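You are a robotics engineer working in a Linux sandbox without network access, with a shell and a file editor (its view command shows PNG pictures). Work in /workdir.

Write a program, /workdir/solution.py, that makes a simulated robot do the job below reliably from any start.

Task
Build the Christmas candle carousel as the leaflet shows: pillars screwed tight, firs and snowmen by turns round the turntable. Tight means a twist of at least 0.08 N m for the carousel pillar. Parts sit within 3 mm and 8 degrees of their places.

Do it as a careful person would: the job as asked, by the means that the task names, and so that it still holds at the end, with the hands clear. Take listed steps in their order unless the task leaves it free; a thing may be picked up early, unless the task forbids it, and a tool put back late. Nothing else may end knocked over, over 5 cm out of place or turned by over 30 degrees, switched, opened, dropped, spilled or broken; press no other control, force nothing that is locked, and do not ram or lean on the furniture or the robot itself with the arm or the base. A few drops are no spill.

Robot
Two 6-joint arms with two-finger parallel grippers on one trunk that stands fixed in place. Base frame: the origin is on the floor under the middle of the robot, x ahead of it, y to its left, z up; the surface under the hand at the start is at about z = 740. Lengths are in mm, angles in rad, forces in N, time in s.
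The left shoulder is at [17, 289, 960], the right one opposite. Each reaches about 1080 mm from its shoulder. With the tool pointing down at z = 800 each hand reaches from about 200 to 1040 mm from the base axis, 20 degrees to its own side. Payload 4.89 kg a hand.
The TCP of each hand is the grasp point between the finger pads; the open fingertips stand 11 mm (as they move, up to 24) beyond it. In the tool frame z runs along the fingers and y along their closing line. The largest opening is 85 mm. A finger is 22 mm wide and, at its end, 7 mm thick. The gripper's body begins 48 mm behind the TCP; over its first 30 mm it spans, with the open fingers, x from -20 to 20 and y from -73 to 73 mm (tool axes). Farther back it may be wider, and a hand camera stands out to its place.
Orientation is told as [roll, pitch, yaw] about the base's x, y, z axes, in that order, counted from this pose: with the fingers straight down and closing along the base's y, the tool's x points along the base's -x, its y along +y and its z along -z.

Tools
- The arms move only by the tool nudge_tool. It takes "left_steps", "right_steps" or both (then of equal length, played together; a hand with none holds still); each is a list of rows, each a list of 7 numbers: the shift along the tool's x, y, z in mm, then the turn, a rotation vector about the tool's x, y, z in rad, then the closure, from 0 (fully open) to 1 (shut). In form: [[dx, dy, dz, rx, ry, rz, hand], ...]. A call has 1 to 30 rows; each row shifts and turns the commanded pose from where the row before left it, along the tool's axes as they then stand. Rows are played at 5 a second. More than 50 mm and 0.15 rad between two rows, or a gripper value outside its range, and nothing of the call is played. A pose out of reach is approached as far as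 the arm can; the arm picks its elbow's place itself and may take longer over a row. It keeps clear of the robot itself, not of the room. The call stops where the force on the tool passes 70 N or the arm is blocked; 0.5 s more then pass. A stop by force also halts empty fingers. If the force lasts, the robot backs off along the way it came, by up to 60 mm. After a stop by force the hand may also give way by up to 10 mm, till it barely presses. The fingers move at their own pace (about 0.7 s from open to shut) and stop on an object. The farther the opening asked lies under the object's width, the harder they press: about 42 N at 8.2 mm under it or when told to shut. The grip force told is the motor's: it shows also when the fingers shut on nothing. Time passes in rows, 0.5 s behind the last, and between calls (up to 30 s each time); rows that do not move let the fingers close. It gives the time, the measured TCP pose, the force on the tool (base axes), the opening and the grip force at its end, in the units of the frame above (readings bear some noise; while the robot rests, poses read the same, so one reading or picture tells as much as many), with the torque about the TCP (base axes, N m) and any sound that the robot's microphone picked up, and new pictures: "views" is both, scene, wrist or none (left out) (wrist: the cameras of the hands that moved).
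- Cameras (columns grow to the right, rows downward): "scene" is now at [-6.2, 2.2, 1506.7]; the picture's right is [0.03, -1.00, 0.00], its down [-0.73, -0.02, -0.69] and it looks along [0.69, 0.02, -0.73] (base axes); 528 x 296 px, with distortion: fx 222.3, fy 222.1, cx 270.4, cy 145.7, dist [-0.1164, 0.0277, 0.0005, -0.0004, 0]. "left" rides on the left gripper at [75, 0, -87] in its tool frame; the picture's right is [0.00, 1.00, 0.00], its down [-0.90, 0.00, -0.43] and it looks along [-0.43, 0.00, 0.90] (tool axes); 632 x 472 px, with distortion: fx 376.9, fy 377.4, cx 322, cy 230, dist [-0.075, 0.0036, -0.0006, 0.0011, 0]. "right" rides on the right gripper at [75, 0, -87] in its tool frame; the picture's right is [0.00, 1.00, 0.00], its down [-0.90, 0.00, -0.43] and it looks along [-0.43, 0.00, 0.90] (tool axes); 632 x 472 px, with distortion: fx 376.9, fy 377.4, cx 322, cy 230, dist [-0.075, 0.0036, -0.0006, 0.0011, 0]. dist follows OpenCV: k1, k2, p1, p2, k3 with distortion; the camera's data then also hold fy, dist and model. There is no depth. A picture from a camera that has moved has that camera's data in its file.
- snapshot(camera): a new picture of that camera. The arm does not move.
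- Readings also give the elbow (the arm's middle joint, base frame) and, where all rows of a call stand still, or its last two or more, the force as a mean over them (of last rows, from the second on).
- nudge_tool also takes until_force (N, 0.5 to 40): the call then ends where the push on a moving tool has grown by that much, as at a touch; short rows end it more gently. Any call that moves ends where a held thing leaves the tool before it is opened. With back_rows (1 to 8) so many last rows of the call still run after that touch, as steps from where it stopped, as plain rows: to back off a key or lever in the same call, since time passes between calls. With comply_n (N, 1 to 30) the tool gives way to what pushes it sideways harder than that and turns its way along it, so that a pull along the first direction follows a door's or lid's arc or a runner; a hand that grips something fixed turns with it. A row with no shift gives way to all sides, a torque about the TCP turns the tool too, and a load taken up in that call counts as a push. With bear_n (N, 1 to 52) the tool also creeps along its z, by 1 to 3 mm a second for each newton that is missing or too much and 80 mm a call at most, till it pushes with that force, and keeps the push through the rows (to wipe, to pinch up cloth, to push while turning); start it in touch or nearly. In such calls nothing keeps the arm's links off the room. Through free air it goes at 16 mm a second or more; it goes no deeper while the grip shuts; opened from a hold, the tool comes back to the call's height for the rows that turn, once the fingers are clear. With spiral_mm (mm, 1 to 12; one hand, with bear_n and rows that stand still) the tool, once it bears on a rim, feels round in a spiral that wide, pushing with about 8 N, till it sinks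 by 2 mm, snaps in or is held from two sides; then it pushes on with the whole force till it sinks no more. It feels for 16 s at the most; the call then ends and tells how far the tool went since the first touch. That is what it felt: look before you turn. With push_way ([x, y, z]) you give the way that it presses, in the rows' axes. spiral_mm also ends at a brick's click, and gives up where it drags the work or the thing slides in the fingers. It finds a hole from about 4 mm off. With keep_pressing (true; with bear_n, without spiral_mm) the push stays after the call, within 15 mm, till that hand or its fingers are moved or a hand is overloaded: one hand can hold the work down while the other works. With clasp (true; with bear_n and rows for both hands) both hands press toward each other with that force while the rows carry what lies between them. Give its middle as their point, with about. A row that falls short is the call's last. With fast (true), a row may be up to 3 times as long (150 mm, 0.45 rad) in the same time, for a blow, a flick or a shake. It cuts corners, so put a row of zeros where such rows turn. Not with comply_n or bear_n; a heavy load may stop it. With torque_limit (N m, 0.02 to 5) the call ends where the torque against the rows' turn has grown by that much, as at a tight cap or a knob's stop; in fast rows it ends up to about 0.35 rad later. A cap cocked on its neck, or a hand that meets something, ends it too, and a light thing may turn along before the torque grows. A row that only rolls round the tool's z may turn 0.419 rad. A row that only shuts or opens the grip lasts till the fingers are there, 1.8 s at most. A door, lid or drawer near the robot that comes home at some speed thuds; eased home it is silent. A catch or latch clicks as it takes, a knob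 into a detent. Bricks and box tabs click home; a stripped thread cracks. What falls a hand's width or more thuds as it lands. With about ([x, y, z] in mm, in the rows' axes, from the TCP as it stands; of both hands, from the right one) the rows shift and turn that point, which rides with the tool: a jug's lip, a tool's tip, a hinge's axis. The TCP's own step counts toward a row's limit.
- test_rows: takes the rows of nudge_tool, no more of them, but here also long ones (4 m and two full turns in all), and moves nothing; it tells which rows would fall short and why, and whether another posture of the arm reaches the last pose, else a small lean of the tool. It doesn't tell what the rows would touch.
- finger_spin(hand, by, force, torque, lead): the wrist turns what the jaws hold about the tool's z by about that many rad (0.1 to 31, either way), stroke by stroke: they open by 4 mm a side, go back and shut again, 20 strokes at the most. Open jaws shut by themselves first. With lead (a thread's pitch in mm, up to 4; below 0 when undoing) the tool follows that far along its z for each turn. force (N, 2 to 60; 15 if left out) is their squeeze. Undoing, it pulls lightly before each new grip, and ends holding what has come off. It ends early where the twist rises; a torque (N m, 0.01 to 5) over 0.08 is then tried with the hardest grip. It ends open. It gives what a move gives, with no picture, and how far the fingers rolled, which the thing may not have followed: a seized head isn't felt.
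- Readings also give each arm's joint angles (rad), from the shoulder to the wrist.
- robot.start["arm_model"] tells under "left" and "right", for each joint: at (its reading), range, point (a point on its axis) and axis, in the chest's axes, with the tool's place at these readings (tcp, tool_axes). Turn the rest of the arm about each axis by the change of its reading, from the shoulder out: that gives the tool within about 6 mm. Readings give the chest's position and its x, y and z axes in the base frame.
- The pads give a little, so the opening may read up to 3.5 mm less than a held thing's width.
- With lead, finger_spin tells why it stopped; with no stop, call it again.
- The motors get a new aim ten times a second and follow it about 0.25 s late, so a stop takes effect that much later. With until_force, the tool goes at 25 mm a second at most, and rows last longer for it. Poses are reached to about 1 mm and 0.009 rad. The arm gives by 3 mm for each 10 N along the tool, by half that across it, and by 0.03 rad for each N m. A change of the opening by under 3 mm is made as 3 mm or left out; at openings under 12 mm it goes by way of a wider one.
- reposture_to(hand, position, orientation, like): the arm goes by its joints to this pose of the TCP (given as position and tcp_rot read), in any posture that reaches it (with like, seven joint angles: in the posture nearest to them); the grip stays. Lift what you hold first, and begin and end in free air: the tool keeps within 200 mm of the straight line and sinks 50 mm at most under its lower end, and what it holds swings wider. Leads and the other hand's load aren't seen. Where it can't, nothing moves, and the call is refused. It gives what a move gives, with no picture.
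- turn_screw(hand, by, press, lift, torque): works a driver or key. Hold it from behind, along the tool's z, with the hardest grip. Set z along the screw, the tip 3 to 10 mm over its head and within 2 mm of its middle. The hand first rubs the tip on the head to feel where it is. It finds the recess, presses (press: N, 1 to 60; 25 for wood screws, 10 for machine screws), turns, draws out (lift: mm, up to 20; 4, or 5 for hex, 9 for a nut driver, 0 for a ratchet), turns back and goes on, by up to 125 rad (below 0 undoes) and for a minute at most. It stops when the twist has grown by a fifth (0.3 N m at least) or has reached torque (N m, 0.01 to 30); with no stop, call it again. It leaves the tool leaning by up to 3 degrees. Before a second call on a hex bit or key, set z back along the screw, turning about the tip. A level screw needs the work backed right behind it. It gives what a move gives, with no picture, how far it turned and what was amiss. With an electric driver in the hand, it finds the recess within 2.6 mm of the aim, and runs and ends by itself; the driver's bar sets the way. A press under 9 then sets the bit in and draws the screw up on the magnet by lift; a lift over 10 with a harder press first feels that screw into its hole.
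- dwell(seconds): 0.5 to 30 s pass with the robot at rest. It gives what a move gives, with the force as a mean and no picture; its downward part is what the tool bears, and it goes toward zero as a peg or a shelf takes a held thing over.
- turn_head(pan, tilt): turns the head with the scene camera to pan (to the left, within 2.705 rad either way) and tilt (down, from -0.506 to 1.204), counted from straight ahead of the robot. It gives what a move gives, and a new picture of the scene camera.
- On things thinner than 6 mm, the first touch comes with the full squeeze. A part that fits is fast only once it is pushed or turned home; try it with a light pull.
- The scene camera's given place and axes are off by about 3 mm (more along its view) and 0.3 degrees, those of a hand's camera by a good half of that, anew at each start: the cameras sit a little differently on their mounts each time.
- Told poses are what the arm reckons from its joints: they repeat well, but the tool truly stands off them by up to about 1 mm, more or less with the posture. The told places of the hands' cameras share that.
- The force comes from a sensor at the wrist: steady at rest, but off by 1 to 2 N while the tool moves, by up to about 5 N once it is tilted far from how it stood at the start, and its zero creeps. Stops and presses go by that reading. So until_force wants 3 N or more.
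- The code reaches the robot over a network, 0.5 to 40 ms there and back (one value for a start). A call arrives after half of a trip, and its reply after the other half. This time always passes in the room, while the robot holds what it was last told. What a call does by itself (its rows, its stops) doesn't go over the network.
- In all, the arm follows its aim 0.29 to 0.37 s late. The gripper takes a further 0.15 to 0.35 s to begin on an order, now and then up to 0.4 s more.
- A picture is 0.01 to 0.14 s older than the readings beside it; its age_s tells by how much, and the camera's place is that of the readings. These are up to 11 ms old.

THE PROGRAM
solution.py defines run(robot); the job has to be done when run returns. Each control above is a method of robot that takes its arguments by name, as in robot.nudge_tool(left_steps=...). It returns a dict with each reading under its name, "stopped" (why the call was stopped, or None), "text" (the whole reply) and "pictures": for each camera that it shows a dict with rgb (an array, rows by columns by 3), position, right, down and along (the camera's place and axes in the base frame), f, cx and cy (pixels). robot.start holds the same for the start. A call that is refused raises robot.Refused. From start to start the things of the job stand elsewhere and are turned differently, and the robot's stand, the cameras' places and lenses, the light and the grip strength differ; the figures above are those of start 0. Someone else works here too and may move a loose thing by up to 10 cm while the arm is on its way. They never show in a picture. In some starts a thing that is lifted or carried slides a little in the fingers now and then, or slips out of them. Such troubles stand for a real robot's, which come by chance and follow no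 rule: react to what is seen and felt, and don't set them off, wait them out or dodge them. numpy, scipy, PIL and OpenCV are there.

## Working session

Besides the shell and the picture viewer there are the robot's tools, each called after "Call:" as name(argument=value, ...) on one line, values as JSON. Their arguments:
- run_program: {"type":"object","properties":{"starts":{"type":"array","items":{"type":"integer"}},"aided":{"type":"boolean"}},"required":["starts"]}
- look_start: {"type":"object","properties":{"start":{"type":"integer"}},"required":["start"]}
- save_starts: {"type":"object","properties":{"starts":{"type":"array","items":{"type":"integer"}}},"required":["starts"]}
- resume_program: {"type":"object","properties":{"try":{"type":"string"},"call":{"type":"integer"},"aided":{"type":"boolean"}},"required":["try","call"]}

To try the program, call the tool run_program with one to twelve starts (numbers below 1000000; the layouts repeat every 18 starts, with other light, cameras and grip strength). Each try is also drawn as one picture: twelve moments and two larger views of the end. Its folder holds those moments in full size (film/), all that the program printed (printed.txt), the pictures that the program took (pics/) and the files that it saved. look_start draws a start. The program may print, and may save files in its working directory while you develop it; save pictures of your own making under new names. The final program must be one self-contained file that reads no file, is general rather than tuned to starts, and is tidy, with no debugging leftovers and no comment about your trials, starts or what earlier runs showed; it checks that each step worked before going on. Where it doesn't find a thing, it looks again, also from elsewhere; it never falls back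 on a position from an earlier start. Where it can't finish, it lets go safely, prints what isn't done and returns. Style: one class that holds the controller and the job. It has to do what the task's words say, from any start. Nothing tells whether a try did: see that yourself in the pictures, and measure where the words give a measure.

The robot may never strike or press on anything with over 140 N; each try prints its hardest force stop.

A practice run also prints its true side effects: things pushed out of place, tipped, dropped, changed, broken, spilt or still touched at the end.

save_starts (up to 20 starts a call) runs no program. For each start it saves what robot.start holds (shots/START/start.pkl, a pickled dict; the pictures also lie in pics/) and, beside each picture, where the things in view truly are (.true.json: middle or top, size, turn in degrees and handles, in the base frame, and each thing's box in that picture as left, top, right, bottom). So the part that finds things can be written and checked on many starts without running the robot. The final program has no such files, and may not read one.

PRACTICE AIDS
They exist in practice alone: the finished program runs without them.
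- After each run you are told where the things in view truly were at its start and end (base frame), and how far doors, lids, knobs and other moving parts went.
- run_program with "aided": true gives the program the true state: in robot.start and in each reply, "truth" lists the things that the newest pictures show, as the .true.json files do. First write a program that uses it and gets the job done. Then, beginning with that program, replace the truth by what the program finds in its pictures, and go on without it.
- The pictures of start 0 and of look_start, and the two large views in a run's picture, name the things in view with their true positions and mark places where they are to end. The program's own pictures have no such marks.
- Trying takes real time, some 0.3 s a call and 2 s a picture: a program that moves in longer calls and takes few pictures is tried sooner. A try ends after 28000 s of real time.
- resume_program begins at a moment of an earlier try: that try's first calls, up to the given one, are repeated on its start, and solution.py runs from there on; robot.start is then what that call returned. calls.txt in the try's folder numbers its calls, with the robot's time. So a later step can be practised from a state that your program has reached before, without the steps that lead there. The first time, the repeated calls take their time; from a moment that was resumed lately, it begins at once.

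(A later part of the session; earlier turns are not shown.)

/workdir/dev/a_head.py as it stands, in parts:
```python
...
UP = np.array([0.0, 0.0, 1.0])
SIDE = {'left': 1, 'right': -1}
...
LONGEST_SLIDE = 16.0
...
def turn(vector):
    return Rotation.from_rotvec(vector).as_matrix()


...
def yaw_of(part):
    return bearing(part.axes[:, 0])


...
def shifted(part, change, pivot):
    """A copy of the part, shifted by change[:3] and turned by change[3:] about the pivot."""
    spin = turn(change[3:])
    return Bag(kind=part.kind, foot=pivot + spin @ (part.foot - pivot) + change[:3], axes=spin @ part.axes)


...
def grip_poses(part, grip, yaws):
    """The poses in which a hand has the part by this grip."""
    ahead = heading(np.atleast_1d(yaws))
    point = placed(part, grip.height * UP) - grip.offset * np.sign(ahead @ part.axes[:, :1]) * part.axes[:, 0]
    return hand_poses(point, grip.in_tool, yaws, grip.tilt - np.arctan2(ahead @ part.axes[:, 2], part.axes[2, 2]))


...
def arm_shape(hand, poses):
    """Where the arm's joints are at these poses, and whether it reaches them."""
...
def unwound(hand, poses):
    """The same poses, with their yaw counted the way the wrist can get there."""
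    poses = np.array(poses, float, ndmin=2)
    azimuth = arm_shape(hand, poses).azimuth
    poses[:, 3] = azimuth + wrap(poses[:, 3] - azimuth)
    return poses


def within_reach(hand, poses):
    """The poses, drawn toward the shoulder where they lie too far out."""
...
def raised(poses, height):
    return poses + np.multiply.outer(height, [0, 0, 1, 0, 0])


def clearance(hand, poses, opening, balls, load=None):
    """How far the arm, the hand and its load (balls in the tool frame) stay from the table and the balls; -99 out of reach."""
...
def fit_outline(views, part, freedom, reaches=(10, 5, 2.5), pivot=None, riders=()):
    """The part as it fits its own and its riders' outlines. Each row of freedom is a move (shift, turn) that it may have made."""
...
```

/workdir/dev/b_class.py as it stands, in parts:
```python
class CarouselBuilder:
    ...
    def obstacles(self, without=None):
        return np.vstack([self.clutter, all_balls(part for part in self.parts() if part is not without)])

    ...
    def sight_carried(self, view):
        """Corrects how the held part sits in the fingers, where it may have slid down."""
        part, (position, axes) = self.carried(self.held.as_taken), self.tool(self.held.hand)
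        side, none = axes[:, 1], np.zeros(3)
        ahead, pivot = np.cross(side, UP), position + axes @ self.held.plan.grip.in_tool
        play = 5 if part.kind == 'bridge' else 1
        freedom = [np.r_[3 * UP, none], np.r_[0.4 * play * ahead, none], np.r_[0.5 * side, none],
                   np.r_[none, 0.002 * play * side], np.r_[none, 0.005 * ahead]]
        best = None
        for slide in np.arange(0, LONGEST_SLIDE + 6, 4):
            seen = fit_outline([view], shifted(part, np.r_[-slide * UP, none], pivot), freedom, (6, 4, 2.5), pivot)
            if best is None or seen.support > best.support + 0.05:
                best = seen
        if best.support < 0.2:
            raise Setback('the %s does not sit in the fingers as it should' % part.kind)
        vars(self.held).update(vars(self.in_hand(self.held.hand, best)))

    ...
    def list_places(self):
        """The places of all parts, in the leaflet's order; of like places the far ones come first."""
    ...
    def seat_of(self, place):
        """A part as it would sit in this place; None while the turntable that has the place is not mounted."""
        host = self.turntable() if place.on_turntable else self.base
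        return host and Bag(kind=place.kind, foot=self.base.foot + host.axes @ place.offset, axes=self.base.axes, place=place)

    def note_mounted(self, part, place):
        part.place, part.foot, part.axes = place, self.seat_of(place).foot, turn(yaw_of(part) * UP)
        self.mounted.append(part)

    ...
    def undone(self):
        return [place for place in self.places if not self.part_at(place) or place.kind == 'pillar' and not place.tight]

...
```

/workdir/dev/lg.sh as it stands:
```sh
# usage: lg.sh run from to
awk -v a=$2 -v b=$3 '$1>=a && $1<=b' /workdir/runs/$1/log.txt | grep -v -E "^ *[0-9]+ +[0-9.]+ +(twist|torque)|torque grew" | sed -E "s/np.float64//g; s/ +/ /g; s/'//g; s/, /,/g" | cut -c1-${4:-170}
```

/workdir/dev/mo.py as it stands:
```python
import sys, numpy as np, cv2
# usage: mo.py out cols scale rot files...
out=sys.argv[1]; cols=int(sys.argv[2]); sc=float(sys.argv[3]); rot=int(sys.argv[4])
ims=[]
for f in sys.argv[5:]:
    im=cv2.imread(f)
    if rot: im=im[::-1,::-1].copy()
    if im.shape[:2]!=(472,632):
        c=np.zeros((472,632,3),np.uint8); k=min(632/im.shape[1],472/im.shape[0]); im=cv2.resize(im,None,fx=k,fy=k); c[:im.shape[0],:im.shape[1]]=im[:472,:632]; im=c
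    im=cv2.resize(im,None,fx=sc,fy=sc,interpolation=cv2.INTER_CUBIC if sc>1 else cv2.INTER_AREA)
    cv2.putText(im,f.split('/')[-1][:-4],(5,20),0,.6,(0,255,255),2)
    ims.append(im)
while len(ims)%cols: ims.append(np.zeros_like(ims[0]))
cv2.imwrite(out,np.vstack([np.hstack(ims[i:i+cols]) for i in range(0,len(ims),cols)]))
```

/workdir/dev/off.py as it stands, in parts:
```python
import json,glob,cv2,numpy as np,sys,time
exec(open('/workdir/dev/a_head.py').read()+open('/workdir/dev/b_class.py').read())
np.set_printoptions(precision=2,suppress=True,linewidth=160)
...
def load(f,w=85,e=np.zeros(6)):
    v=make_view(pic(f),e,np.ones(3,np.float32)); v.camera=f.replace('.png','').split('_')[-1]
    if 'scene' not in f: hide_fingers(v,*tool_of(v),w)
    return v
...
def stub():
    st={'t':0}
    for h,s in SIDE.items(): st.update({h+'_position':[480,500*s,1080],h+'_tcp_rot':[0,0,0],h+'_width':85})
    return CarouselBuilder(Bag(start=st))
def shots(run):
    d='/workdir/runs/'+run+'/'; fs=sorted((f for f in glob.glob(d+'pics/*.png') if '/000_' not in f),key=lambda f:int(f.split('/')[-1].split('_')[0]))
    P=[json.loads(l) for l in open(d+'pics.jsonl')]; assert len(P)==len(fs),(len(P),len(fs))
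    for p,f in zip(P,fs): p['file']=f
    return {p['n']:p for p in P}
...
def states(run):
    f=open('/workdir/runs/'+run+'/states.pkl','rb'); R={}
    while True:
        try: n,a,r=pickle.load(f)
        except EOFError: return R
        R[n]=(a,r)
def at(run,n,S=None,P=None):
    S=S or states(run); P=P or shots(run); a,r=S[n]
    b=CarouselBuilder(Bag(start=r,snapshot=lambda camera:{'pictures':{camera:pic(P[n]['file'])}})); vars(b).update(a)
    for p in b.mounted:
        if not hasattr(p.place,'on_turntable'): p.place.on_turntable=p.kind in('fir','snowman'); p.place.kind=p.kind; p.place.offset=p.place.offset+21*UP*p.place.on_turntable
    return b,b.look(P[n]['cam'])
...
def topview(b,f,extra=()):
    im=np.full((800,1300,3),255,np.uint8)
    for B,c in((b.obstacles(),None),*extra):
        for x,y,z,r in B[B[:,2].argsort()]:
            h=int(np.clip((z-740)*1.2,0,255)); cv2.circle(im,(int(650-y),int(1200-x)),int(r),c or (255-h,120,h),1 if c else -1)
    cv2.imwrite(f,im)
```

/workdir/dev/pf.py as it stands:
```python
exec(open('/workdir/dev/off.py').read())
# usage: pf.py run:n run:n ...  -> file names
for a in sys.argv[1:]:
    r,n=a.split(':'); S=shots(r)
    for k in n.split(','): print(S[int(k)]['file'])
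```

```bash
cd /workdir; sh dev/lg.sh 017_start47 444 460 200; sh dev/lg.sh 017_start51 505 526 200; python3 dev/mo.py /tmp/a.png 2 0.8 1 $(python3 dev/pf.py 017_start47:450,452)
```

```text
 445 896.1 sight bridge [579.6,-13.5,740.0] moved [2.1,1.5,0.0] {out: 0.89,no: 313} true d[-1.6,-0.5,0.0] z740.0 tilt0 yaw60.0
 447 901.1 settle 0 [-0.5,0.4,-0.6]
 450 904.0 held bridge d [0.5,-1.7,-0.1] w 23.9 {out: 0.84,no: 214} true d[-1.6,0.8,-0.0] z778.0 tilt0 yaw60.0
 452 909.6 held bridge d [-0.4,-1.2,1.8] w 23.9 {out: 0.8,no: 219} true d[-0.7,1.6,-6.1] z963.0 tilt6 yaw-17.0
 452 909.6 base [815.3,-50.2,740.0] 162.73 moved [-1.2,-0.3,0.0] 0.18 {out: 0.85,no: 348,cup: 0.33,nc: 112}
 453 912.0 settle 0 [-0.2,0.4,0.5]
 456 923.7 sink bridge 145.79 seat 143.5 entry 211
 457 926.0 push bridge 145.74 [0.1,0.1,-0.1]
 460 929.1 base [815.1,-50.5,740.0] 162.89 moved [-0.2,-0.3,-0.0] 0.16 {out: 0.87,no: 338,cup: 0.73,nc: 59}
 460 929.1 STEP fill finial
 460 929.1 plan finial [917.5,125.0,740.0] (left,0.35,14,0,15.1,[-0.65,0.35,-0.39,0.35]) 0.46
 507 1015.1 sight bridge [748.2,142.3,740.0] moved [0.7,-0.2,0.0] {out: 0.9,no: 324} true d[-1.2,-1.3,0.0] z740.0 tilt0 yaw0.0
 509 1020.1 settle 0 [0.1,0.2,-0.3]
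 512 1023.6 held bridge d [-1.1,0.4,-0.9] w 24.1 {out: 0.94,no: 254} true d[-1.0,-1.5,1.3] z777.0 tilt1 yaw-1.0
 514 1028.3 held bridge d [-1.2,0.3,-0.9] w 24.1 {out: 0.71,no: 228} true d[-0.2,-0.7,0.9] z977.0 tilt0 yaw-3.0
 514 1028.3 base [832.4,-16.2,739.9] 176.31 moved [-0.2,0.9,0.0] -0.12 {out: 0.82,no: 338,cup: 0.56,nc: 110}
 517 1032.5 settle 2 [0.6,-0.3,0.8]
 520 1040.3 sink bridge 165.26 seat 143.5 entry 211
 521 1042.5 push bridge 158.05 [-0.0,-0.0,-7.2]
 522 1042.5 !! [the right tool went since the first touch: [0.2,1.6,0.0]] bridge from [748.2,142.3,740.0] at [802.8,-13.1,908.7]
 522 1063.7 feel bridge 142.3 [-0.2,0.0,-15.7]
 525 1066.6 base [830.3,-14.9,739.9] 173.83 moved [-2.0,1.3,0.0] -2.48 {out: 0.85,no: 360,cup: 0.68,nc: 62}
 525 1066.6 in_place bridge False {out: 0.23,no: 352} true d[-0.3,-2.1,-0.4] z883.0 tilt0 yaw-7.0
 525 1066.6 SETBACK the bridge did not stay in its place
 525 1066.6 STEP free_hands 
 525 1066.6 STEP survey 
```

View /tmp/a.png

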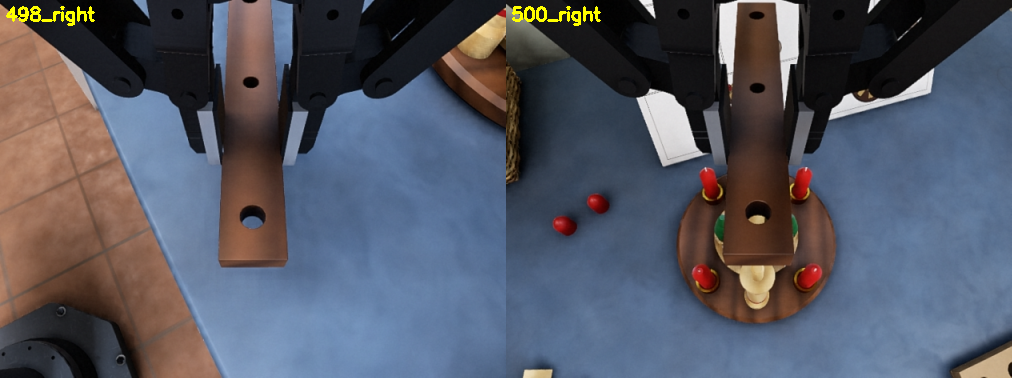

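```bash
cd /workdir; python3 - <<'EOF'
b=open('/workdir/dev/b_class.py').read()
old=b[b.index("        play = 5 if part.kind"):b.index("        if best.support < 0.2:")]
new='''        creep, sag, sags = (2, 0.03, (0, 0.12, -0.12)) if part.kind == 'bridge' else (0.4, 0.002, (0,))
        freedom = [np.r_[3 * UP, none], np.r_[creep * ahead, none], np.r_[0.5 * side, none],
                   np.r_[none, sag * side], np.r_[none, 0.005 * ahead]]
        best = None
        for slide, pitch in product(np.arange(0, LONGEST_SLIDE + 6, 4), sags):
            seen = fit_outline([view], shifted(part, np.r_[-slide * UP, pitch * side], pivot), freedom, (6, 4, 2.5), pivot)
            if best is None or seen.support > best.support + 0.05:
                best = seen
'''
b=b.replace(old,new)
b=b.replace('''        part.place, part.foot, part.axes = place, self.seat_of(place).foot, turn(yaw_of(part) * UP)
''','''        part.place, part.foot = place, self.seat_of(place).foot
        part.axes = turn(yaw_of(part if part.kind == 'turntable' else self.base) * UP)
''')
open('/workdir/dev/b_class.py','w').write(b)
EOF
time python3 dev/btest.py bridge; python3 dev/btest.py candle | tail -60 | cut -c1-110
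```

```text
44 463 rel [-0.6 -1. ] held [0.1 0.1] dz 1.1 base [0.7 1. ] lean 0.3 0 yaw -0.8
44 465 rel [-1.  -0.5] held [-0.3  0.5] dz 0.7 base [0.8 1. ] lean 0.6 0 yaw -0.9
45 444 rel [-0.4  0.7] held [0.3 0.7] dz 0.5 base [ 0.7 -0. ] lean 0.3 0 yaw -0.7
46 404 rel [-0.3 -1.5] held [ 0.3 -0.4] dz -0.1 base [0.6 1.1] lean 0.5 0 yaw 0.0
47 452 rel [-0.4  0.2] held [-1.   1.2] dz 0.2 base [-0.6  1.1] lean 5.4 6 yaw 0.6
48 447 rel [-0.4 -1.3] held [-1.  -1.2] dz -0.3 base [-0.6  0.1] lean 0.2 0 yaw -0.2
49 569 rel [-0.9 -0.9] held [-1.5 -0.4] dz 0.5 base [-0.6  0.4] lean 0.4 0 yaw -0.4
49 575 rel [-0.3 -1.2] held [-1.1 -0.9] dz -0.1 base [-0.8  0.3] lean 0.7 0 yaw -0.0
49 626 rel [-0.4 -1.1] held [-1.  -1.1] dz 0.1 base [-0.6  0.1] lean 0.1 0 yaw -0.0
50 407 rel [ 0.1 -0.7] held [ 0.5 -0.8] dz 0.5 base [ 0.4 -0.1] lean 0.2 0 yaw -0.2
51 514 rel [0.3 0.1] held [-0.1 -0.7] dz 0.2 base [-0.3 -0.8] lean 0.8 0 yaw 0.3
56 384 rel [-0.6  0.8] held [0.3 3. ] dz 0.6 base [0.9 2.2] lean 0.9 1 yaw -0.7
56 390 rel [-0.7  0.4] held [0.2 2.5] dz -0.0 base [0.9 2.2] lean 0.6 0 yaw 0.1
56 442 rel [-0.8 -0.5] held [-0.   1.7] dz 0.4 base [0.8 2.2] lean 1.0 0 yaw -1.0
56 448 rel [-0.5 -0.4] held [0.5 1.4] dz 0.1 base [1.  1.8] lean 0.4 0 yaw -0.4
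56 501 rel [-0.3  0. ] held [0.5 2. ] dz 0.2 base [0.8 1.9] lean 0.4 1 yaw 0.0
57 422 rel [-0.4 -1.4] held [ 0.5 -0.6] dz 0.4 base [1.  0.8] lean 0.7 1 yaw -0.9
mean [-0.45 -0.49  0.28] sd [0.32 0.72 0.34]
44 387 rel [-7.5 -0.7] held [-6.7 -0.3] dz 4.9 base [0.8 0.3] lean 0.2 0 
44 394 rel [-7.  -0.4] held [-5.9  0.1] dz 13.9 base [1.1 0.6] lean 0.2 0 
44 413 rel [-3.8  0.7] held [-3.5 -0.2] dz 5.1 base [ 0.3 -0.9] lean 0.4 0 
44 432 rel [ 0.5 -0.9] held [1.1 0.2] dz -0.2 base [0.6 1.1] lean 0.4 0 
44 448 rel [-0.3 -0.3] held [ 0.9 -0.9] dz -0.5 base [ 1.2 -0.6] lean 0.2 0 
45 308 rel [-1.6  0.3] held [-2.3 -1.3] dz 2.2 base [-0.7 -1.6] lean 0.2 0 
45 327 rel [-0.6 -0.9] held [-1.7 -0.9] dz 1.7 base [-1.1 -0. ] lean 0.1 0 
45 344 rel [-0.2 -0.6] held [-0.5  0.4] dz -0.4 base [-0.3  1. ] lean 0.1 0 
45 429 rel [-0.6  0.5] held [-0.6  1.1] dz 0.3 base [-0.   0.6] lean 0.1 1 
46 334 rel [-1.2  0.2] held [-2.6  0.9] dz -0.1 base [-1.4  0.7] lean 0.3 0 
46 353 rel [0.5 0.7] held [ 0.2 -0.2] dz 0.1 base [-0.2 -0.9] lean 0.2 1 
46 370 rel [ 0.  -0.3] held [-0.8  1. ] dz 0.1 base [-0.8  1.2] lean 0.2 0 
46 387 rel [-0.4 -0.4] held [ 0.8 -0.6] dz -0.4 base [ 1.2 -0.3] lean 0.3 0 
47 399 rel [-0.1 -0.5] held [-0.1  0.2] dz 0.3 base [-0.1  0.7] lean 0.2 0 
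47 417 rel [-0.2  0. ] held [-1.2 -0.1] dz 0.8 base [-1.  -0.1] lean 0.1 0 
47 434 rel [-1.8 -0.7] held [-1.5  0.6] dz 1.3 base [0.3 1.2] lean 0.5 0 
48 336 rel [-0.  -0.4] held [-0.2  0. ] dz 0.2 base [-0.2  0.5] lean 0.2 0 
48 352 rel [-0.3 -0.1] held [-0.5 -0.1] dz -0.4 base [-0.2  0.1] lean 0.3 0 
48 367 rel [-3.8  0.3] held [-4.1  0.2] dz 2.6 base [-0.3 -0.2] lean 0.1 0 
48 386 rel [0.3 0.1] held [-0.3 -0.2] dz -0.1 base [-0.6 -0.3] lean 0.4 0 
49 459 rel [-0.4  0.5] held [-1.   0.7] dz -0.4 base [-0.7  0.2] lean 0.3 0 
49 478 rel [-0.7 -0.2] held [-1.3 -0.2] dz -0.0 base [-0.5 -0.1] lean 0.6 1 
49 494 rel [-1.1 -0.2] held [-1.5 -0.6] dz 1.1 base [-0.4 -0.4] lean 0.3 0 
49 510 rel [-0.5  0.1] held [-1.1  0.3] dz -0.5 base [-0.6  0.2] lean 0.4 1 
50 284 rel [-0.2  0.2] held [-0.1 -1. ] dz -0.8 base [ 0.1 -1.2] lean 0.2 0 
50 300 rel [ 1.  -0.9] held [-0.5  0.8] dz -0.3 base [-1.6  1.6] lean 0.2 0 
50 318 rel [-1.1 -0.2] held [-0.8 -1.4] dz -0.2 base [ 0.3 -1.2] lean 0.3 0 
50 391 rel [ 0.1 -0.5] held [ 0.4 -0.3] dz -1.1 base [0.3 0.2] lean 0.2 0 
51 417 rel [-6.3 -0. ] held [-5.6  0.4] dz 4.3 base [0.7 0.4] lean 0.3 0 
51 435 rel [ 1.6 -0.2] held [-1.4 -0.9] dz -1.2 base [-3.  -0.7] lean 0.2 0 
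51 452 rel [ 0.1 -0.1] held [-1.7 -1.4] dz -0.4 base [-1.8 -1.3] lean 0.1 0 
51 496 rel [-1.2  0.1] held [0.  0.3] dz 1.0 base [1.2 0.2] lean 0.3 1 
53 547 rel [-1.4  0. ] held [-2.5  0. ] dz 0.4 base [-1.2 -0. ] lean 0.3 0 
56 311 rel [-0.8 -0.5] held [-2.9  0.1] dz -0.1 base [-2.1  0.6] lean 0.1 0 
56 331 rel [ 0.8 -0.2] held [ 0.5 -0.6] dz -0.5 base [-0.3 -0.4] lean 0.2 1 
56 348 rel [-4.4 -0.5] held [-5.7  1.5] dz 5.5 base [-1.3  2. ] lean 0.3 0 
56 366 rel [-0.6 -0. ] held [-0.1  0.1] dz -0.4 base [0.5 0.2] lean 0.2 0 
57 339 rel [-0.6 -0. ] held [-0.3 -0.8] dz -1.1 base [ 0.3 -0.8] lean 0.3 0 
57 358 rel [1.6 0.5] held [0.7 1.1] dz -2.6 base [-0.8  0.6] lean 0.3 0 
57 377 rel [-0.9 -0. ] held [ 0.6 -1.1] dz -0.2 base [ 1.5 -1. ] lean 0.2 0 
57 394 rel [ 1.1 -0.8] held [1.5 0.6] dz -1.5 base [0.5 1.4] lean 0.3 0 
mean [-1.03 -0.16  0.79] sd [2.07 0.41 2.7 ]
real	0m20.675s
user	0m37.610s
sys	0m0.156s
```

```bash
cd /workdir; sh dev/lg.sh 017_start53 488 600 160 | uniq -f2 | awk '!/None/ || c++<14' | head -60
```

```text
 488 1051.7 base [867.8,58.2,739.9] 84.21 moved [-0.2,0.1,0.1] -0.0 {out: 0.82,no: 296,cup: 0.98,nc: 102}
 488 1051.7 STEP fill candle
 488 1051.7 plan candle [750.0,-70.0,740.0] (left,0.1,42,0,11.8,[-0.52,0.1,0.13,0.1]) 2.06
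 492 1065.1 sight candle [752.5,-69.6,740.0] moved [2.5,0.4,0.0] {out: 0.83,no: 102} true d[-1.5,-0.4,0.2] z740.0 tilt0 yaw51.0
 494 1069.2 settle 0 [-0.2,0.0,0.1]
 497 1072.4 held candle d [0.3,0.3,0.6] w 15.7 {out: 0.66,no: 80} true d[-1.4,0.1,0.2] z778.0 tilt0 yaw51.0
 498 1076.0 INJECT candle [752.3,-69.4,832.5]
 501 1080.0 SETBACK the candle slipped out
 501 1080.0 STEP free_hands 
 501 1080.0 STEP survey 
 520 1109.0 stock 8 True 1207 lacking []
 520 1109.0 STEP inspect 
 527 1127.7 base [867.7,58.4,739.9] 84.18 moved [2.2,0.9,-0.1] -0.04 {out: 0.72,no: 753,cup: 0.95,nc: 368}
 534 1144.2 identify candle [752.5,-67.5,771.1] True mid [753.3,-66.3,771.1] lean 0.0 bearing 0.0 sup 0.97 true d[-1.3,0.3,0.2] z740.0 tilt0 yaw44.0
 534 1144.2 STEP fill candle
 534 1144.2 plan candle [753.3,-66.3,740.0] (left,0.1,42,0,10.5,[-0.65,0.1,0.13,0.1]) 1.54
 538 1157.6 sight candle [754.1,-66.7,740.0] moved [0.8,-0.4,0.0] {out: 0.81,no: 103} true d[-2.1,0.7,0.2] z740.0 tilt0 yaw44.0
 542 1164.0 settle 2 [0.5,-0.7,-0.4]
 545 1167.0 held candle d [0.3,0.4,-0.2] w 15.7 {out: 0.64,no: 75} true d[-2.3,0.5,0.2] z777.0 tilt1 yaw44.0
 547 1175.4 held candle d [-0.1,-0.5,0.1] w 15.7 {out: 0.68,no: 77} true d[-2.5,-0.3,0.4] z796.0 tilt0 yaw89.0
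 547 1175.4 base [868.1,58.2,740.0] 84.26 moved [0.4,-0.3,0.1] 0.08 {out: 0.79,no: 221,cup: 0.89,nc: 47}
 548 1177.4 settle 0 [-0.5,0.1,-0.9]
 549 1182.6 sink candle 17.96 seat 18 entry 31
 552 1185.5 base [868.2,58.6,740.0] 84.19 moved [0.1,0.5,-0.1] -0.08 {out: 0.78,no: 296,cup: 0.9,nc: 51}
 552 1185.5 STEP fill candle
 552 1185.5 plan candle [665.0,-77.5,740.0] None 1.17
 552 1185.5 plan candle [747.5,-237.5,740.0] None 0.43
 552 1185.5 plan candle [795.0,-267.5,740.0] None 0.34
 552 1185.5 STEP restand candle
 552 1185.5 plan candle [665.0,-77.5,740.0] (left,0.1,42,0,23.7,[-0.52,0.1,-0.39,0.1]) 0.09
 552 1185.5 plan candle [727.5,7.5,744.0] None 0.75
 552 1185.5 plan candle [665.0,-77.5,740.0] (left,0.1,42,0,23.6,[-0.52,0.1,-0.26,0.1]) 0.06
 552 1185.5 plan candle [717.5,62.5,744.0] None 0.6
 552 1185.5 plan candle [665.0,-77.5,740.0] (left,0.1,42,0,23.7,[-0.52,0.1,-0.52,0.1]) 0.06
 552 1185.5 plan candle [770.0,-127.5,744.0] None 0.69
 552 1185.5 plan candle [665.0,-77.5,740.0] (right,0.1,42,0,23.5,[0.26,0.1,0.26,0.1]) 0.39
 552 1185.5 plan candle [812.5,-77.5,744.0] None 1.5
 552 1185.5 plan candle [665.0,-77.5,740.0] (left,0.1,42,0,23.6,[-0.52,0.1,-0.13,0.1]) 0.28
 552 1185.5 plan candle [685.0,175.0,744.0] None 2.17
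 552 1185.5 plan candle [665.0,-77.5,740.0] (right,0.1,42,0,23.5,[0.26,0.1,0.13,0.1]) 0.49
 552 1185.5 plan candle [777.5,-182.5,744.0] None 0.6
 552 1185.5 plan candle [665.0,-77.5,740.0] (left,0.1,42,0,23.7,[-0.52,0.1,-0.13,0.1]) 0.16
 552 1185.5 plan candle [740.0,187.5,744.0] None 1.19
 552 1185.5 plan candle [665.0,-77.5,740.0] (right,0.1,42,0,23.4,[0.26,0.1,0.13,0.1]) 0.51
 552 1185.5 plan candle [825.0,-132.5,744.0] None 1.03
 552 1185.5 plan candle [665.0,-77.5,740.0] (left,0.1,42,0,23.7,[-0.52,0.1,-0.13,0.1]) 0.13
 552 1185.5 plan candle [662.5,227.5,744.0] None 1.0
 552 1185.5 plan candle [665.0,-77.5,740.0] (right,0.1,42,0,23.2,[0.26,0.1,0.65,0.1]) 0.76
 552 1185.5 plan candle [867.5,-90.0,744.0] None 0.56
 552 1185.5 plan candle [665.0,-77.5,740.0] (left,0.1,42,0,23.7,[-0.52,0.1,-0.13,0.1]) 0.08
 552 1185.5 plan candle [795.0,185.0,744.0] None 0.66
 552 1185.5 plan candle [665.0,-77.5,740.0] (right,0.1,42,0,23.5,[0.26,0.1,0.13,0.1]) 0.3
 552 1185.5 plan candle [665.0,-77.5,740.0] (right,0.1,42,0,23.5,[0.26,0.1,0.13,0.1]) 0.35
 552 1185.5 plan candle [665.0,-77.5,740.0] (right,0.2,42,0,22.1,[0.26,0.2,0.52,0.2]) 0.34
 552 1185.5 STEP restand candle
 552 1185.5 plan candle [665.0,-77.5,740.0] tight (left,0.1,42,0,23.7,[-0.52,0.1,-0.39,0.1]) 0.07
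 552 1185.5 plan candle [665.0,-77.5,740.0] tight (left,0.1,42,0,23.6,[-0.52,0.1,-0.26,0.1]) 0.12
 552 1185.5 plan candle [665.0,-77.5,740.0] tight (left,0.1,42,0,23.7,[-0.52,0.1,-0.52,0.1]) 0.05
 552 1185.5 plan candle [665.0,-77.5,740.0] tight (right,0.1,42,0,23.5,[0.26,0.1,0.26,0.1]) 0.22
 552 1185.5 plan candle [665.0,-77.5,740.0] tight (left,0.1,42,0,23.6,[-0.52,0.1,-0.13,0.1]) 0.09
```

```bash
cd /workdir; cat > /tmp/p.py <<'EOF'
exec(open('/workdir/dev/off.py').read())
run='017_start53'; S=states(run); P=shots(run); n=[q for q in P if q>560][0]
b,v=at(run,n,S,P); b.table,b.room=pickle.load(open('/workdir/runs/'+run+'/room.pkl','rb'))
topview(b,'/tmp/t.png')
place=b.undone()[0]; goal=b.seat_of(place); print(goal.foot,[b.seat_of(p).foot for p in b.undone()[:3]])
drop=13; heights=(0, drop / 2, drop + 5, drop + 25, drop + 50, drop + 80)
for hand in SIDE:
    for tilt in (0,.2,.3,.4,.5,.6,.7,.8,.9):
        g=Bag(height=42,offset=0,width=15.6,tilt=tilt,rank=0,in_tool=12*UP)
        yaws=np.arange(-np.pi,np.pi,np.pi/24); poses=unwound(hand,grip_poses(goal,g,yaws)); balls=b.obstacles()
        G=np.array([clearance(hand,raised(poses,h) if h<=18 else within_reach(hand,raised(poses,h)),24.6,balls) for h in heights]); m=G.min(0); i=m.argmax()
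        print(hand,tilt,'reach',(m>-90).sum(),'best',yaws[i].round(2),G[:,i].round(1), 'span',arm_shape(hand,poses[i:i+1]).span.round())
EOF
python3 /tmp/p.py
```

```text
[913.73   2.8  757.99] [array([913.73,   2.8 , 757.99]), array([822.74, 114.41, 757.99]), array([812.43,  13.11, 757.99])]
left 0 reach 0 best -3.14 [-99.  -99.  -99.  -12.  -12.   -9.4] span [846.]
left 0.2 reach 12 best -0.39 [-5.3 -4.  -1.7  3.6 12.5 21.9] span [795.]
left 0.3 reach 16 best -1.44 [ -9.5  -9.5  -9.9 -11.9  -5.8   6.9] span [805.]
left 0.4 reach 18 best -1.57 [-3.6 -2.3 -2.3 -2.3 -3.4  6.9] span [804.]
left 0.5 reach 18 best -1.44 [-5.5 -5.5 -5.5 -5.3 -2.3  6.1] span [781.]
left 0.6 reach 20 best -1.7 [-8.2 -8.2 -8.1 -2.3 -2.3 -2.3] span [806.]
left 0.7 reach 20 best -1.7 [-8.2 -8.2 -8.2 -2.3 -2.3 -2.3] span [802.]
left 0.8 reach 20 best -1.7 [-8.2 -8.2 -8.2 -6.1 -2.3 -2.3] span [799.]
left 0.9 reach 20 best -1.7 [-8.2 -8.2 -8.2 -8.2 -2.3 -2.3] span [797.]
right 0 reach 0 best -3.14 [-99.  -99.  -99.   -8.9  -5.4  -7.4] span [848.]
right 0.2 reach 10 best 0.79 [-5.8 -4.5 -2.2  2.1  2.2  9.3] span [800.]
right 0.3 reach 16 best -0.52 [-12.  -12.  -12.   -6.9   0.4  10.1] span [808.]
right 0.4 reach 18 best 0.92 [-12.  -12.  -12.  -11.8  -1.9  13.8] span [761.]
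right 0.5 reach 18 best 1.57 [ -9.5  -9.5 -11.  -12.   -3.1   6.3] span [798.]
right 0.6 reach 19 best 1.7 [-3.3 -3.2 -3.1 -5.4 -7.3  5.1] span [808.]
right 0.7 reach 20 best 1.7 [ 0.2  0.3  0.3 -1.3 -2.   6.9] span [804.]
right 0.8 reach 20 best 1.7 [ 0.4  0.6  0.5  0.5 -1.7  9.9] span [801.]
right 0.9 reach 20 best 1.7 [ 1.2  1.2  1.2  1.2 -1.1 10.4] span [798.]
```

View /tmp/t.png

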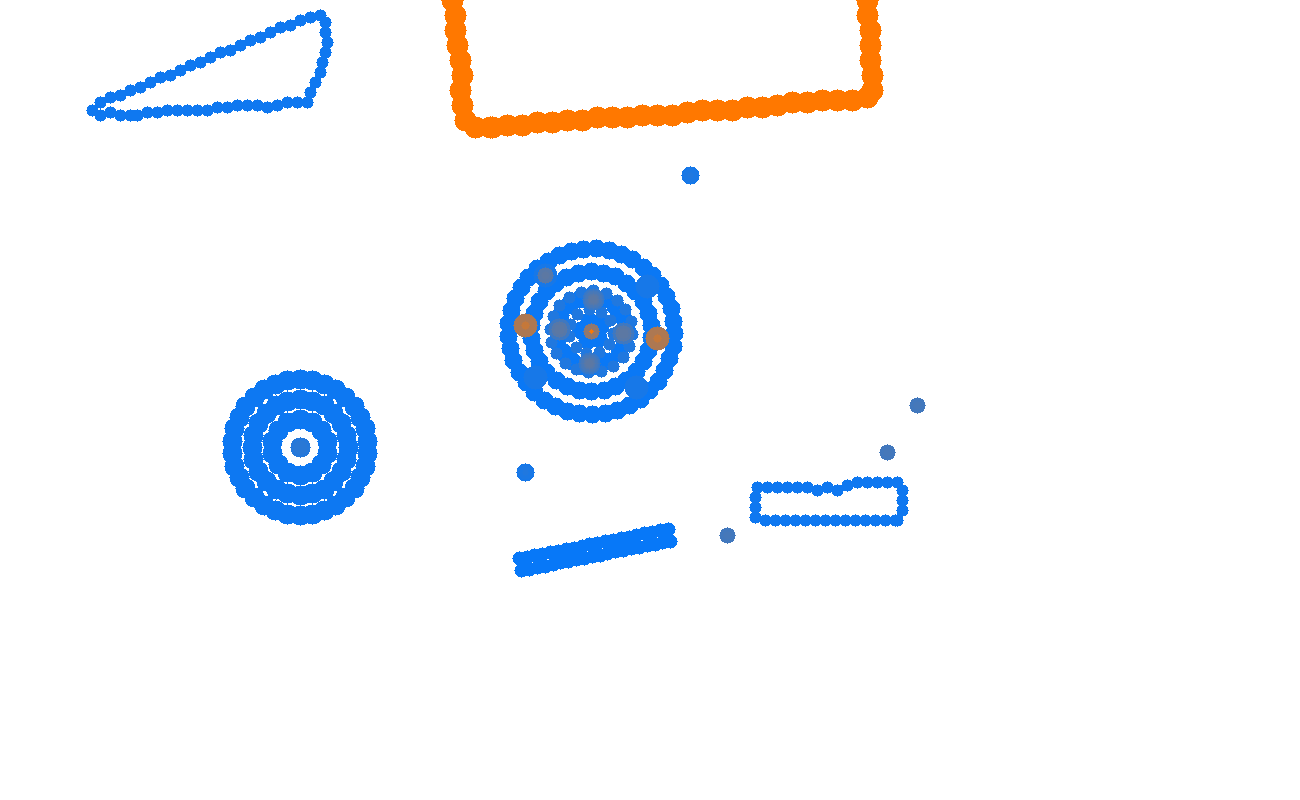

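```bash
cd /workdir; cat > /tmp/q.py <<'EOF'
exec(open('/workdir/dev/off.py').read())
def scene(x,y,yaw,upto):
    b=stub(); b.base=Bag(kind='base',foot=np.array([x,y,740.]),axes=turn(yaw*UP)); b.places=b.list_places()
    lx=x+205; b.clutter=np.array([[lx,yy,740+h,11] for yy in np.arange(y-280,y+150,15) for h in np.arange(10,235,18)])
    for p in b.places[:upto]: b.note_mounted(Bag(kind=p.kind,axes=b.base.axes),p)
    return b
def best(b,goal,tilts,height=42,reach=12,step=np.pi/48):
    drop=13; heights=(0, drop + 5, drop + 25, drop + 50); balls=b.obstacles(); out=(-99,)
    for hand in SIDE:
        for tilt in tilts:
            g=Bag(height=height,offset=0,width=15.6,tilt=tilt,rank=0,in_tool=reach*UP)
            poses=unwound(hand,grip_poses(goal,g,np.arange(-np.pi,np.pi,step))); m=np.full(len(poses),30.)
            for h in heights:
                a=m>max(out[0],-8)
                m[a]=np.minimum(m[a],clearance(hand,raised(poses[a],h) if h<=18 else within_reach(hand,raised(poses[a],h)),24.6,balls))
                m[~a]=-99
            if m.max()>out[0]: out=(round(m.max(),1),hand[0],tilt,round(poses[m.argmax(),3],2))
    return out
if __name__=='__main__':
    b=scene(868,58,np.radians(84.2),8); goal=b.seat_of(b.places[8]); print(goal.foot)
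    for t in (-1.4,-1.2,-1,-.8,-.6,-.4,-.3,-.2,-.15,.1,.15,.2,.25,.3,.4,.6,.8,1,1.2,1.4): print(t,best(b,goal,[t]),best(b,goal,[t],50))
    for dx,dy in((-10,0),(-20,0),(-30,0),(0,30),(0,-30)):
        b=scene(868+dx,58+dy,np.radians(84.2),8); print(dx,dy,[best(b,b.seat_of(p),(0,.1,.2,.3,.4,.5,.6)) for p in b.places[7:9]])
    for dy in(-20,-10,10,20):
        b=scene(868,58,np.radians(84.2+dy),7); print('yaw',dy,[best(b,b.seat_of(p),(0,.1,.2,.3,.4,.5,.6)) for p in b.places[7:9]])
EOF
python3 /tmp/q.py
```

```text
[913.51   2.2  758.  ]
-1.4 (-99,) (-99,)
-1.2 (-99,) (-99,)
-1 (np.float64(-0.2), 'r', -1, np.float64(-1.44)) (np.float64(0.8), 'r', -1, np.float64(-1.44))
-0.8 (np.float64(-1.9), 'r', -0.8, np.float64(-1.44)) (np.float64(-0.6), 'r', -0.8, np.float64(-1.44))
-0.6 (np.float64(-7.0), 'r', -0.6, np.float64(-1.44)) (np.float64(-6.0), 'l', -0.6, np.float64(1.7))
-0.4 (np.float64(-3.5), 'l', -0.4, np.float64(1.57)) (np.float64(-2.3), 'l', -0.4, np.float64(1.57))
-0.3 (-99,) (-99,)
-0.2 (np.float64(-6.6), 'r', -0.2, np.float64(-2.36)) (np.float64(-3.8), 'r', -0.2, np.float64(-2.42))
-0.15 (np.float64(-5.4), 'l', -0.15, np.float64(2.62)) (-99,)
0.1 (-99,) (-99,)
0.15 (np.float64(-3.0), 'l', 0.15, np.float64(-0.39)) (-99,)
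0.2 (np.float64(-6.6), 'r', 0.2, np.float64(0.79)) (np.float64(-3.8), 'r', 0.2, np.float64(0.72))
0.25 (-99,) (np.float64(-7.6), 'r', 0.25, np.float64(0.72))
0.3 (-99,) (-99,)
0.4 (np.float64(-3.5), 'l', 0.4, np.float64(-1.57)) (np.float64(-2.3), 'l', 0.4, np.float64(-1.57))
0.6 (np.float64(-7.0), 'r', 0.6, np.float64(1.7)) (np.float64(-6.0), 'l', 0.6, np.float64(-1.44))
0.8 (np.float64(-1.9), 'r', 0.8, np.float64(1.7)) (np.float64(-0.6), 'r', 0.8, np.float64(1.7))
1 (np.float64(-0.2), 'r', 1, np.float64(1.7)) (np.float64(0.8), 'r', 1, np.float64(1.7))
1.2 (-99,) (-99,)
1.4 (-99,) (-99,)
-10 0 [(np.float64(4.3), 'l', 0, np.float64(-2.88)), (np.float64(-2.3), 'l', 0.4, np.float64(-1.64))]
-20 0 [(np.float64(4.3), 'l', 0, np.float64(-2.88)), (np.float64(1.4), 'l', 0.1, np.float64(-0.39))]
-30 0 [(np.float64(4.3), 'l', 0, np.float64(-2.88)), (np.float64(1.4), 'r', 0.1, np.float64(-0.39))]
0 30 [(np.float64(4.3), 'l', 0, np.float64(-2.88)), (np.float64(1.4), 'l', 0.1, np.float64(-0.39))]
0 -30 [(np.float64(1.5), 'l', 0.1, np.float64(0.2)), (np.float64(-4.5), 'l', 0.5, np.float64(-1.51))]
yaw -20 [(np.float64(-3.8), 'r', 0.5, np.float64(0.92)), (np.float64(10.4), 'r', 0.6, np.float64(1.83))]
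yaw -10 [(np.float64(1.8), 'l', 0.1, np.float64(0.07)), (np.float64(-0.4), 'r', 0.6, np.float64(1.77))]
yaw 10 [(np.float64(-2.3), 'l', 0.4, np.float64(-1.44)), (np.float64(10.3), 'l', 0, np.float64(0.39))]
yaw 20 [(np.float64(-2.3), 'l', 0.3, np.float64(-1.31)), (np.float64(10.9), 'l', 0, np.float64(0.59))]
```

```bash
cd /workdir; cat > /tmp/q2.py <<'EOF'
exec(open('/tmp/q.py').read().split("if __name__")[0])
y=float(sys.argv[1])
for x in (800,830,845,860,880):
    row=[]
    for yaw in range(0,180,15):
        b=scene(x,y,np.radians(yaw),7); r=[best(b,b.seat_of(p),(0,.1,.2,.3,.4,.5,.6,.75),step=np.pi/24) for p in b.places[7:9]]
        w=min(r); row.append('%5.1f/%s'%(w[0],w[2] if len(w)>1 else '-'))
    print(x,y,*row,flush=True)
EOF
(OMP_NUM_THREADS=1 python3 /tmp/q2.py 0 > /tmp/o1 & OMP_NUM_THREADS=1 python3 /tmp/q2.py 60 > /tmp/o2; wait); cat /tmp/o1 /tmp/o2; for s in $(seq 36 53); do f=$(ls -d runs/01[67]_start$s | head -1); grep -m1 "calib left" $f/log.txt | sed -E "s/.*\[([0-9.]+), (-?[0-9.]+), 7[0-9.]+\].*/\1,\2/" | tr '\n' ' '; done
```

```text
800 0.0  17.4/0.3  17.4/0.3  15.0/0.75   7.4/0.6   9.3/0   9.3/0  13.5/0.2   9.3/0   9.3/0   7.4/0.6  15.0/0.75  17.4/0.3
830 0.0  17.4/0.3  15.3/0.6  11.0/0.75   3.0/0.4   1.2/0.1   1.2/0.1   9.3/0   1.2/0.1   1.2/0.1   3.0/0.4  11.0/0.75  15.3/0.6
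845 0.0  17.4/0.3  15.0/0.75   8.0/0.75   2.6/0.75  -2.3/0.3   1.2/0.1   1.2/0.1   1.2/0.1  -2.3/0.3   2.6/0.75   8.0/0.75  15.0/0.75
860 0.0  16.5/0.4  15.0/0.75   5.4/0.75  -0.4/0.6  -2.3/0.3  -3.7/0.4   1.2/0.1  -3.7/0.4  -2.3/0.3  -0.4/0.6   5.4/0.75  15.0/0.75
880 0.0  15.3/0.6  11.0/0.75   5.4/0.75  -2.3/0.6  -3.7/0.4  -5.9/0.5  -4.7/0.75  -5.9/0.5  -3.7/0.4  -2.3/0.6   5.4/0.75  11.0/0.75
800 60.0  17.4/0.3  16.5/0.4  11.0/0.75   9.3/0  10.7/0.1  10.7/0.1   9.3/0   9.3/0   9.3/0   9.3/0  17.4/0.3  17.4/0.3
830 60.0  17.4/0.3  15.0/0.75   8.0/0.75   2.6/0.75   9.3/0   9.3/0   1.2/0.1   1.8/0.1   1.8/0.1   5.6/0.3  11.0/0.75  17.4/0.3
845 60.0  16.5/0.4  15.0/0.75   5.4/0.75   1.2/0.1   1.2/0.1   6.3/0.75   1.2/0.1   1.2/0.1  -0.3/0.2   3.0/0.3   9.4/0.6  15.3/0.6
860 60.0  15.3/0.6  11.0/0.75   5.4/0.75  -3.6/0.75   1.2/0.1   1.2/0.1  -3.7/0.4  -2.3/0.3  -1.6/0.2   2.6/0.75   8.0/0.75  15.0/0.75
880 60.0  15.3/0.6   8.0/0.75   2.6/0.75  -4.8/0.75  -5.9/0.5  -7.4/0.2  -4.9/0.4  -3.7/0.4  -2.3/0.3  -0.6/0.75   5.4/0.75  11.0/0.75
712.4,-68.1 821.2,29.8 781.8,58.5 688.1,114.6 714.1,69.5 792.6,-10.1 782.5,50.8 685.7,2.2 879.7,-50.6 740.1,12.7 783.7,33.4 813.0,-49.1 767.6,-31.6 823.4,52.8 769.7,-65.0 827.8,-20.7 823.8,-48.8 870.7,59.6 
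```

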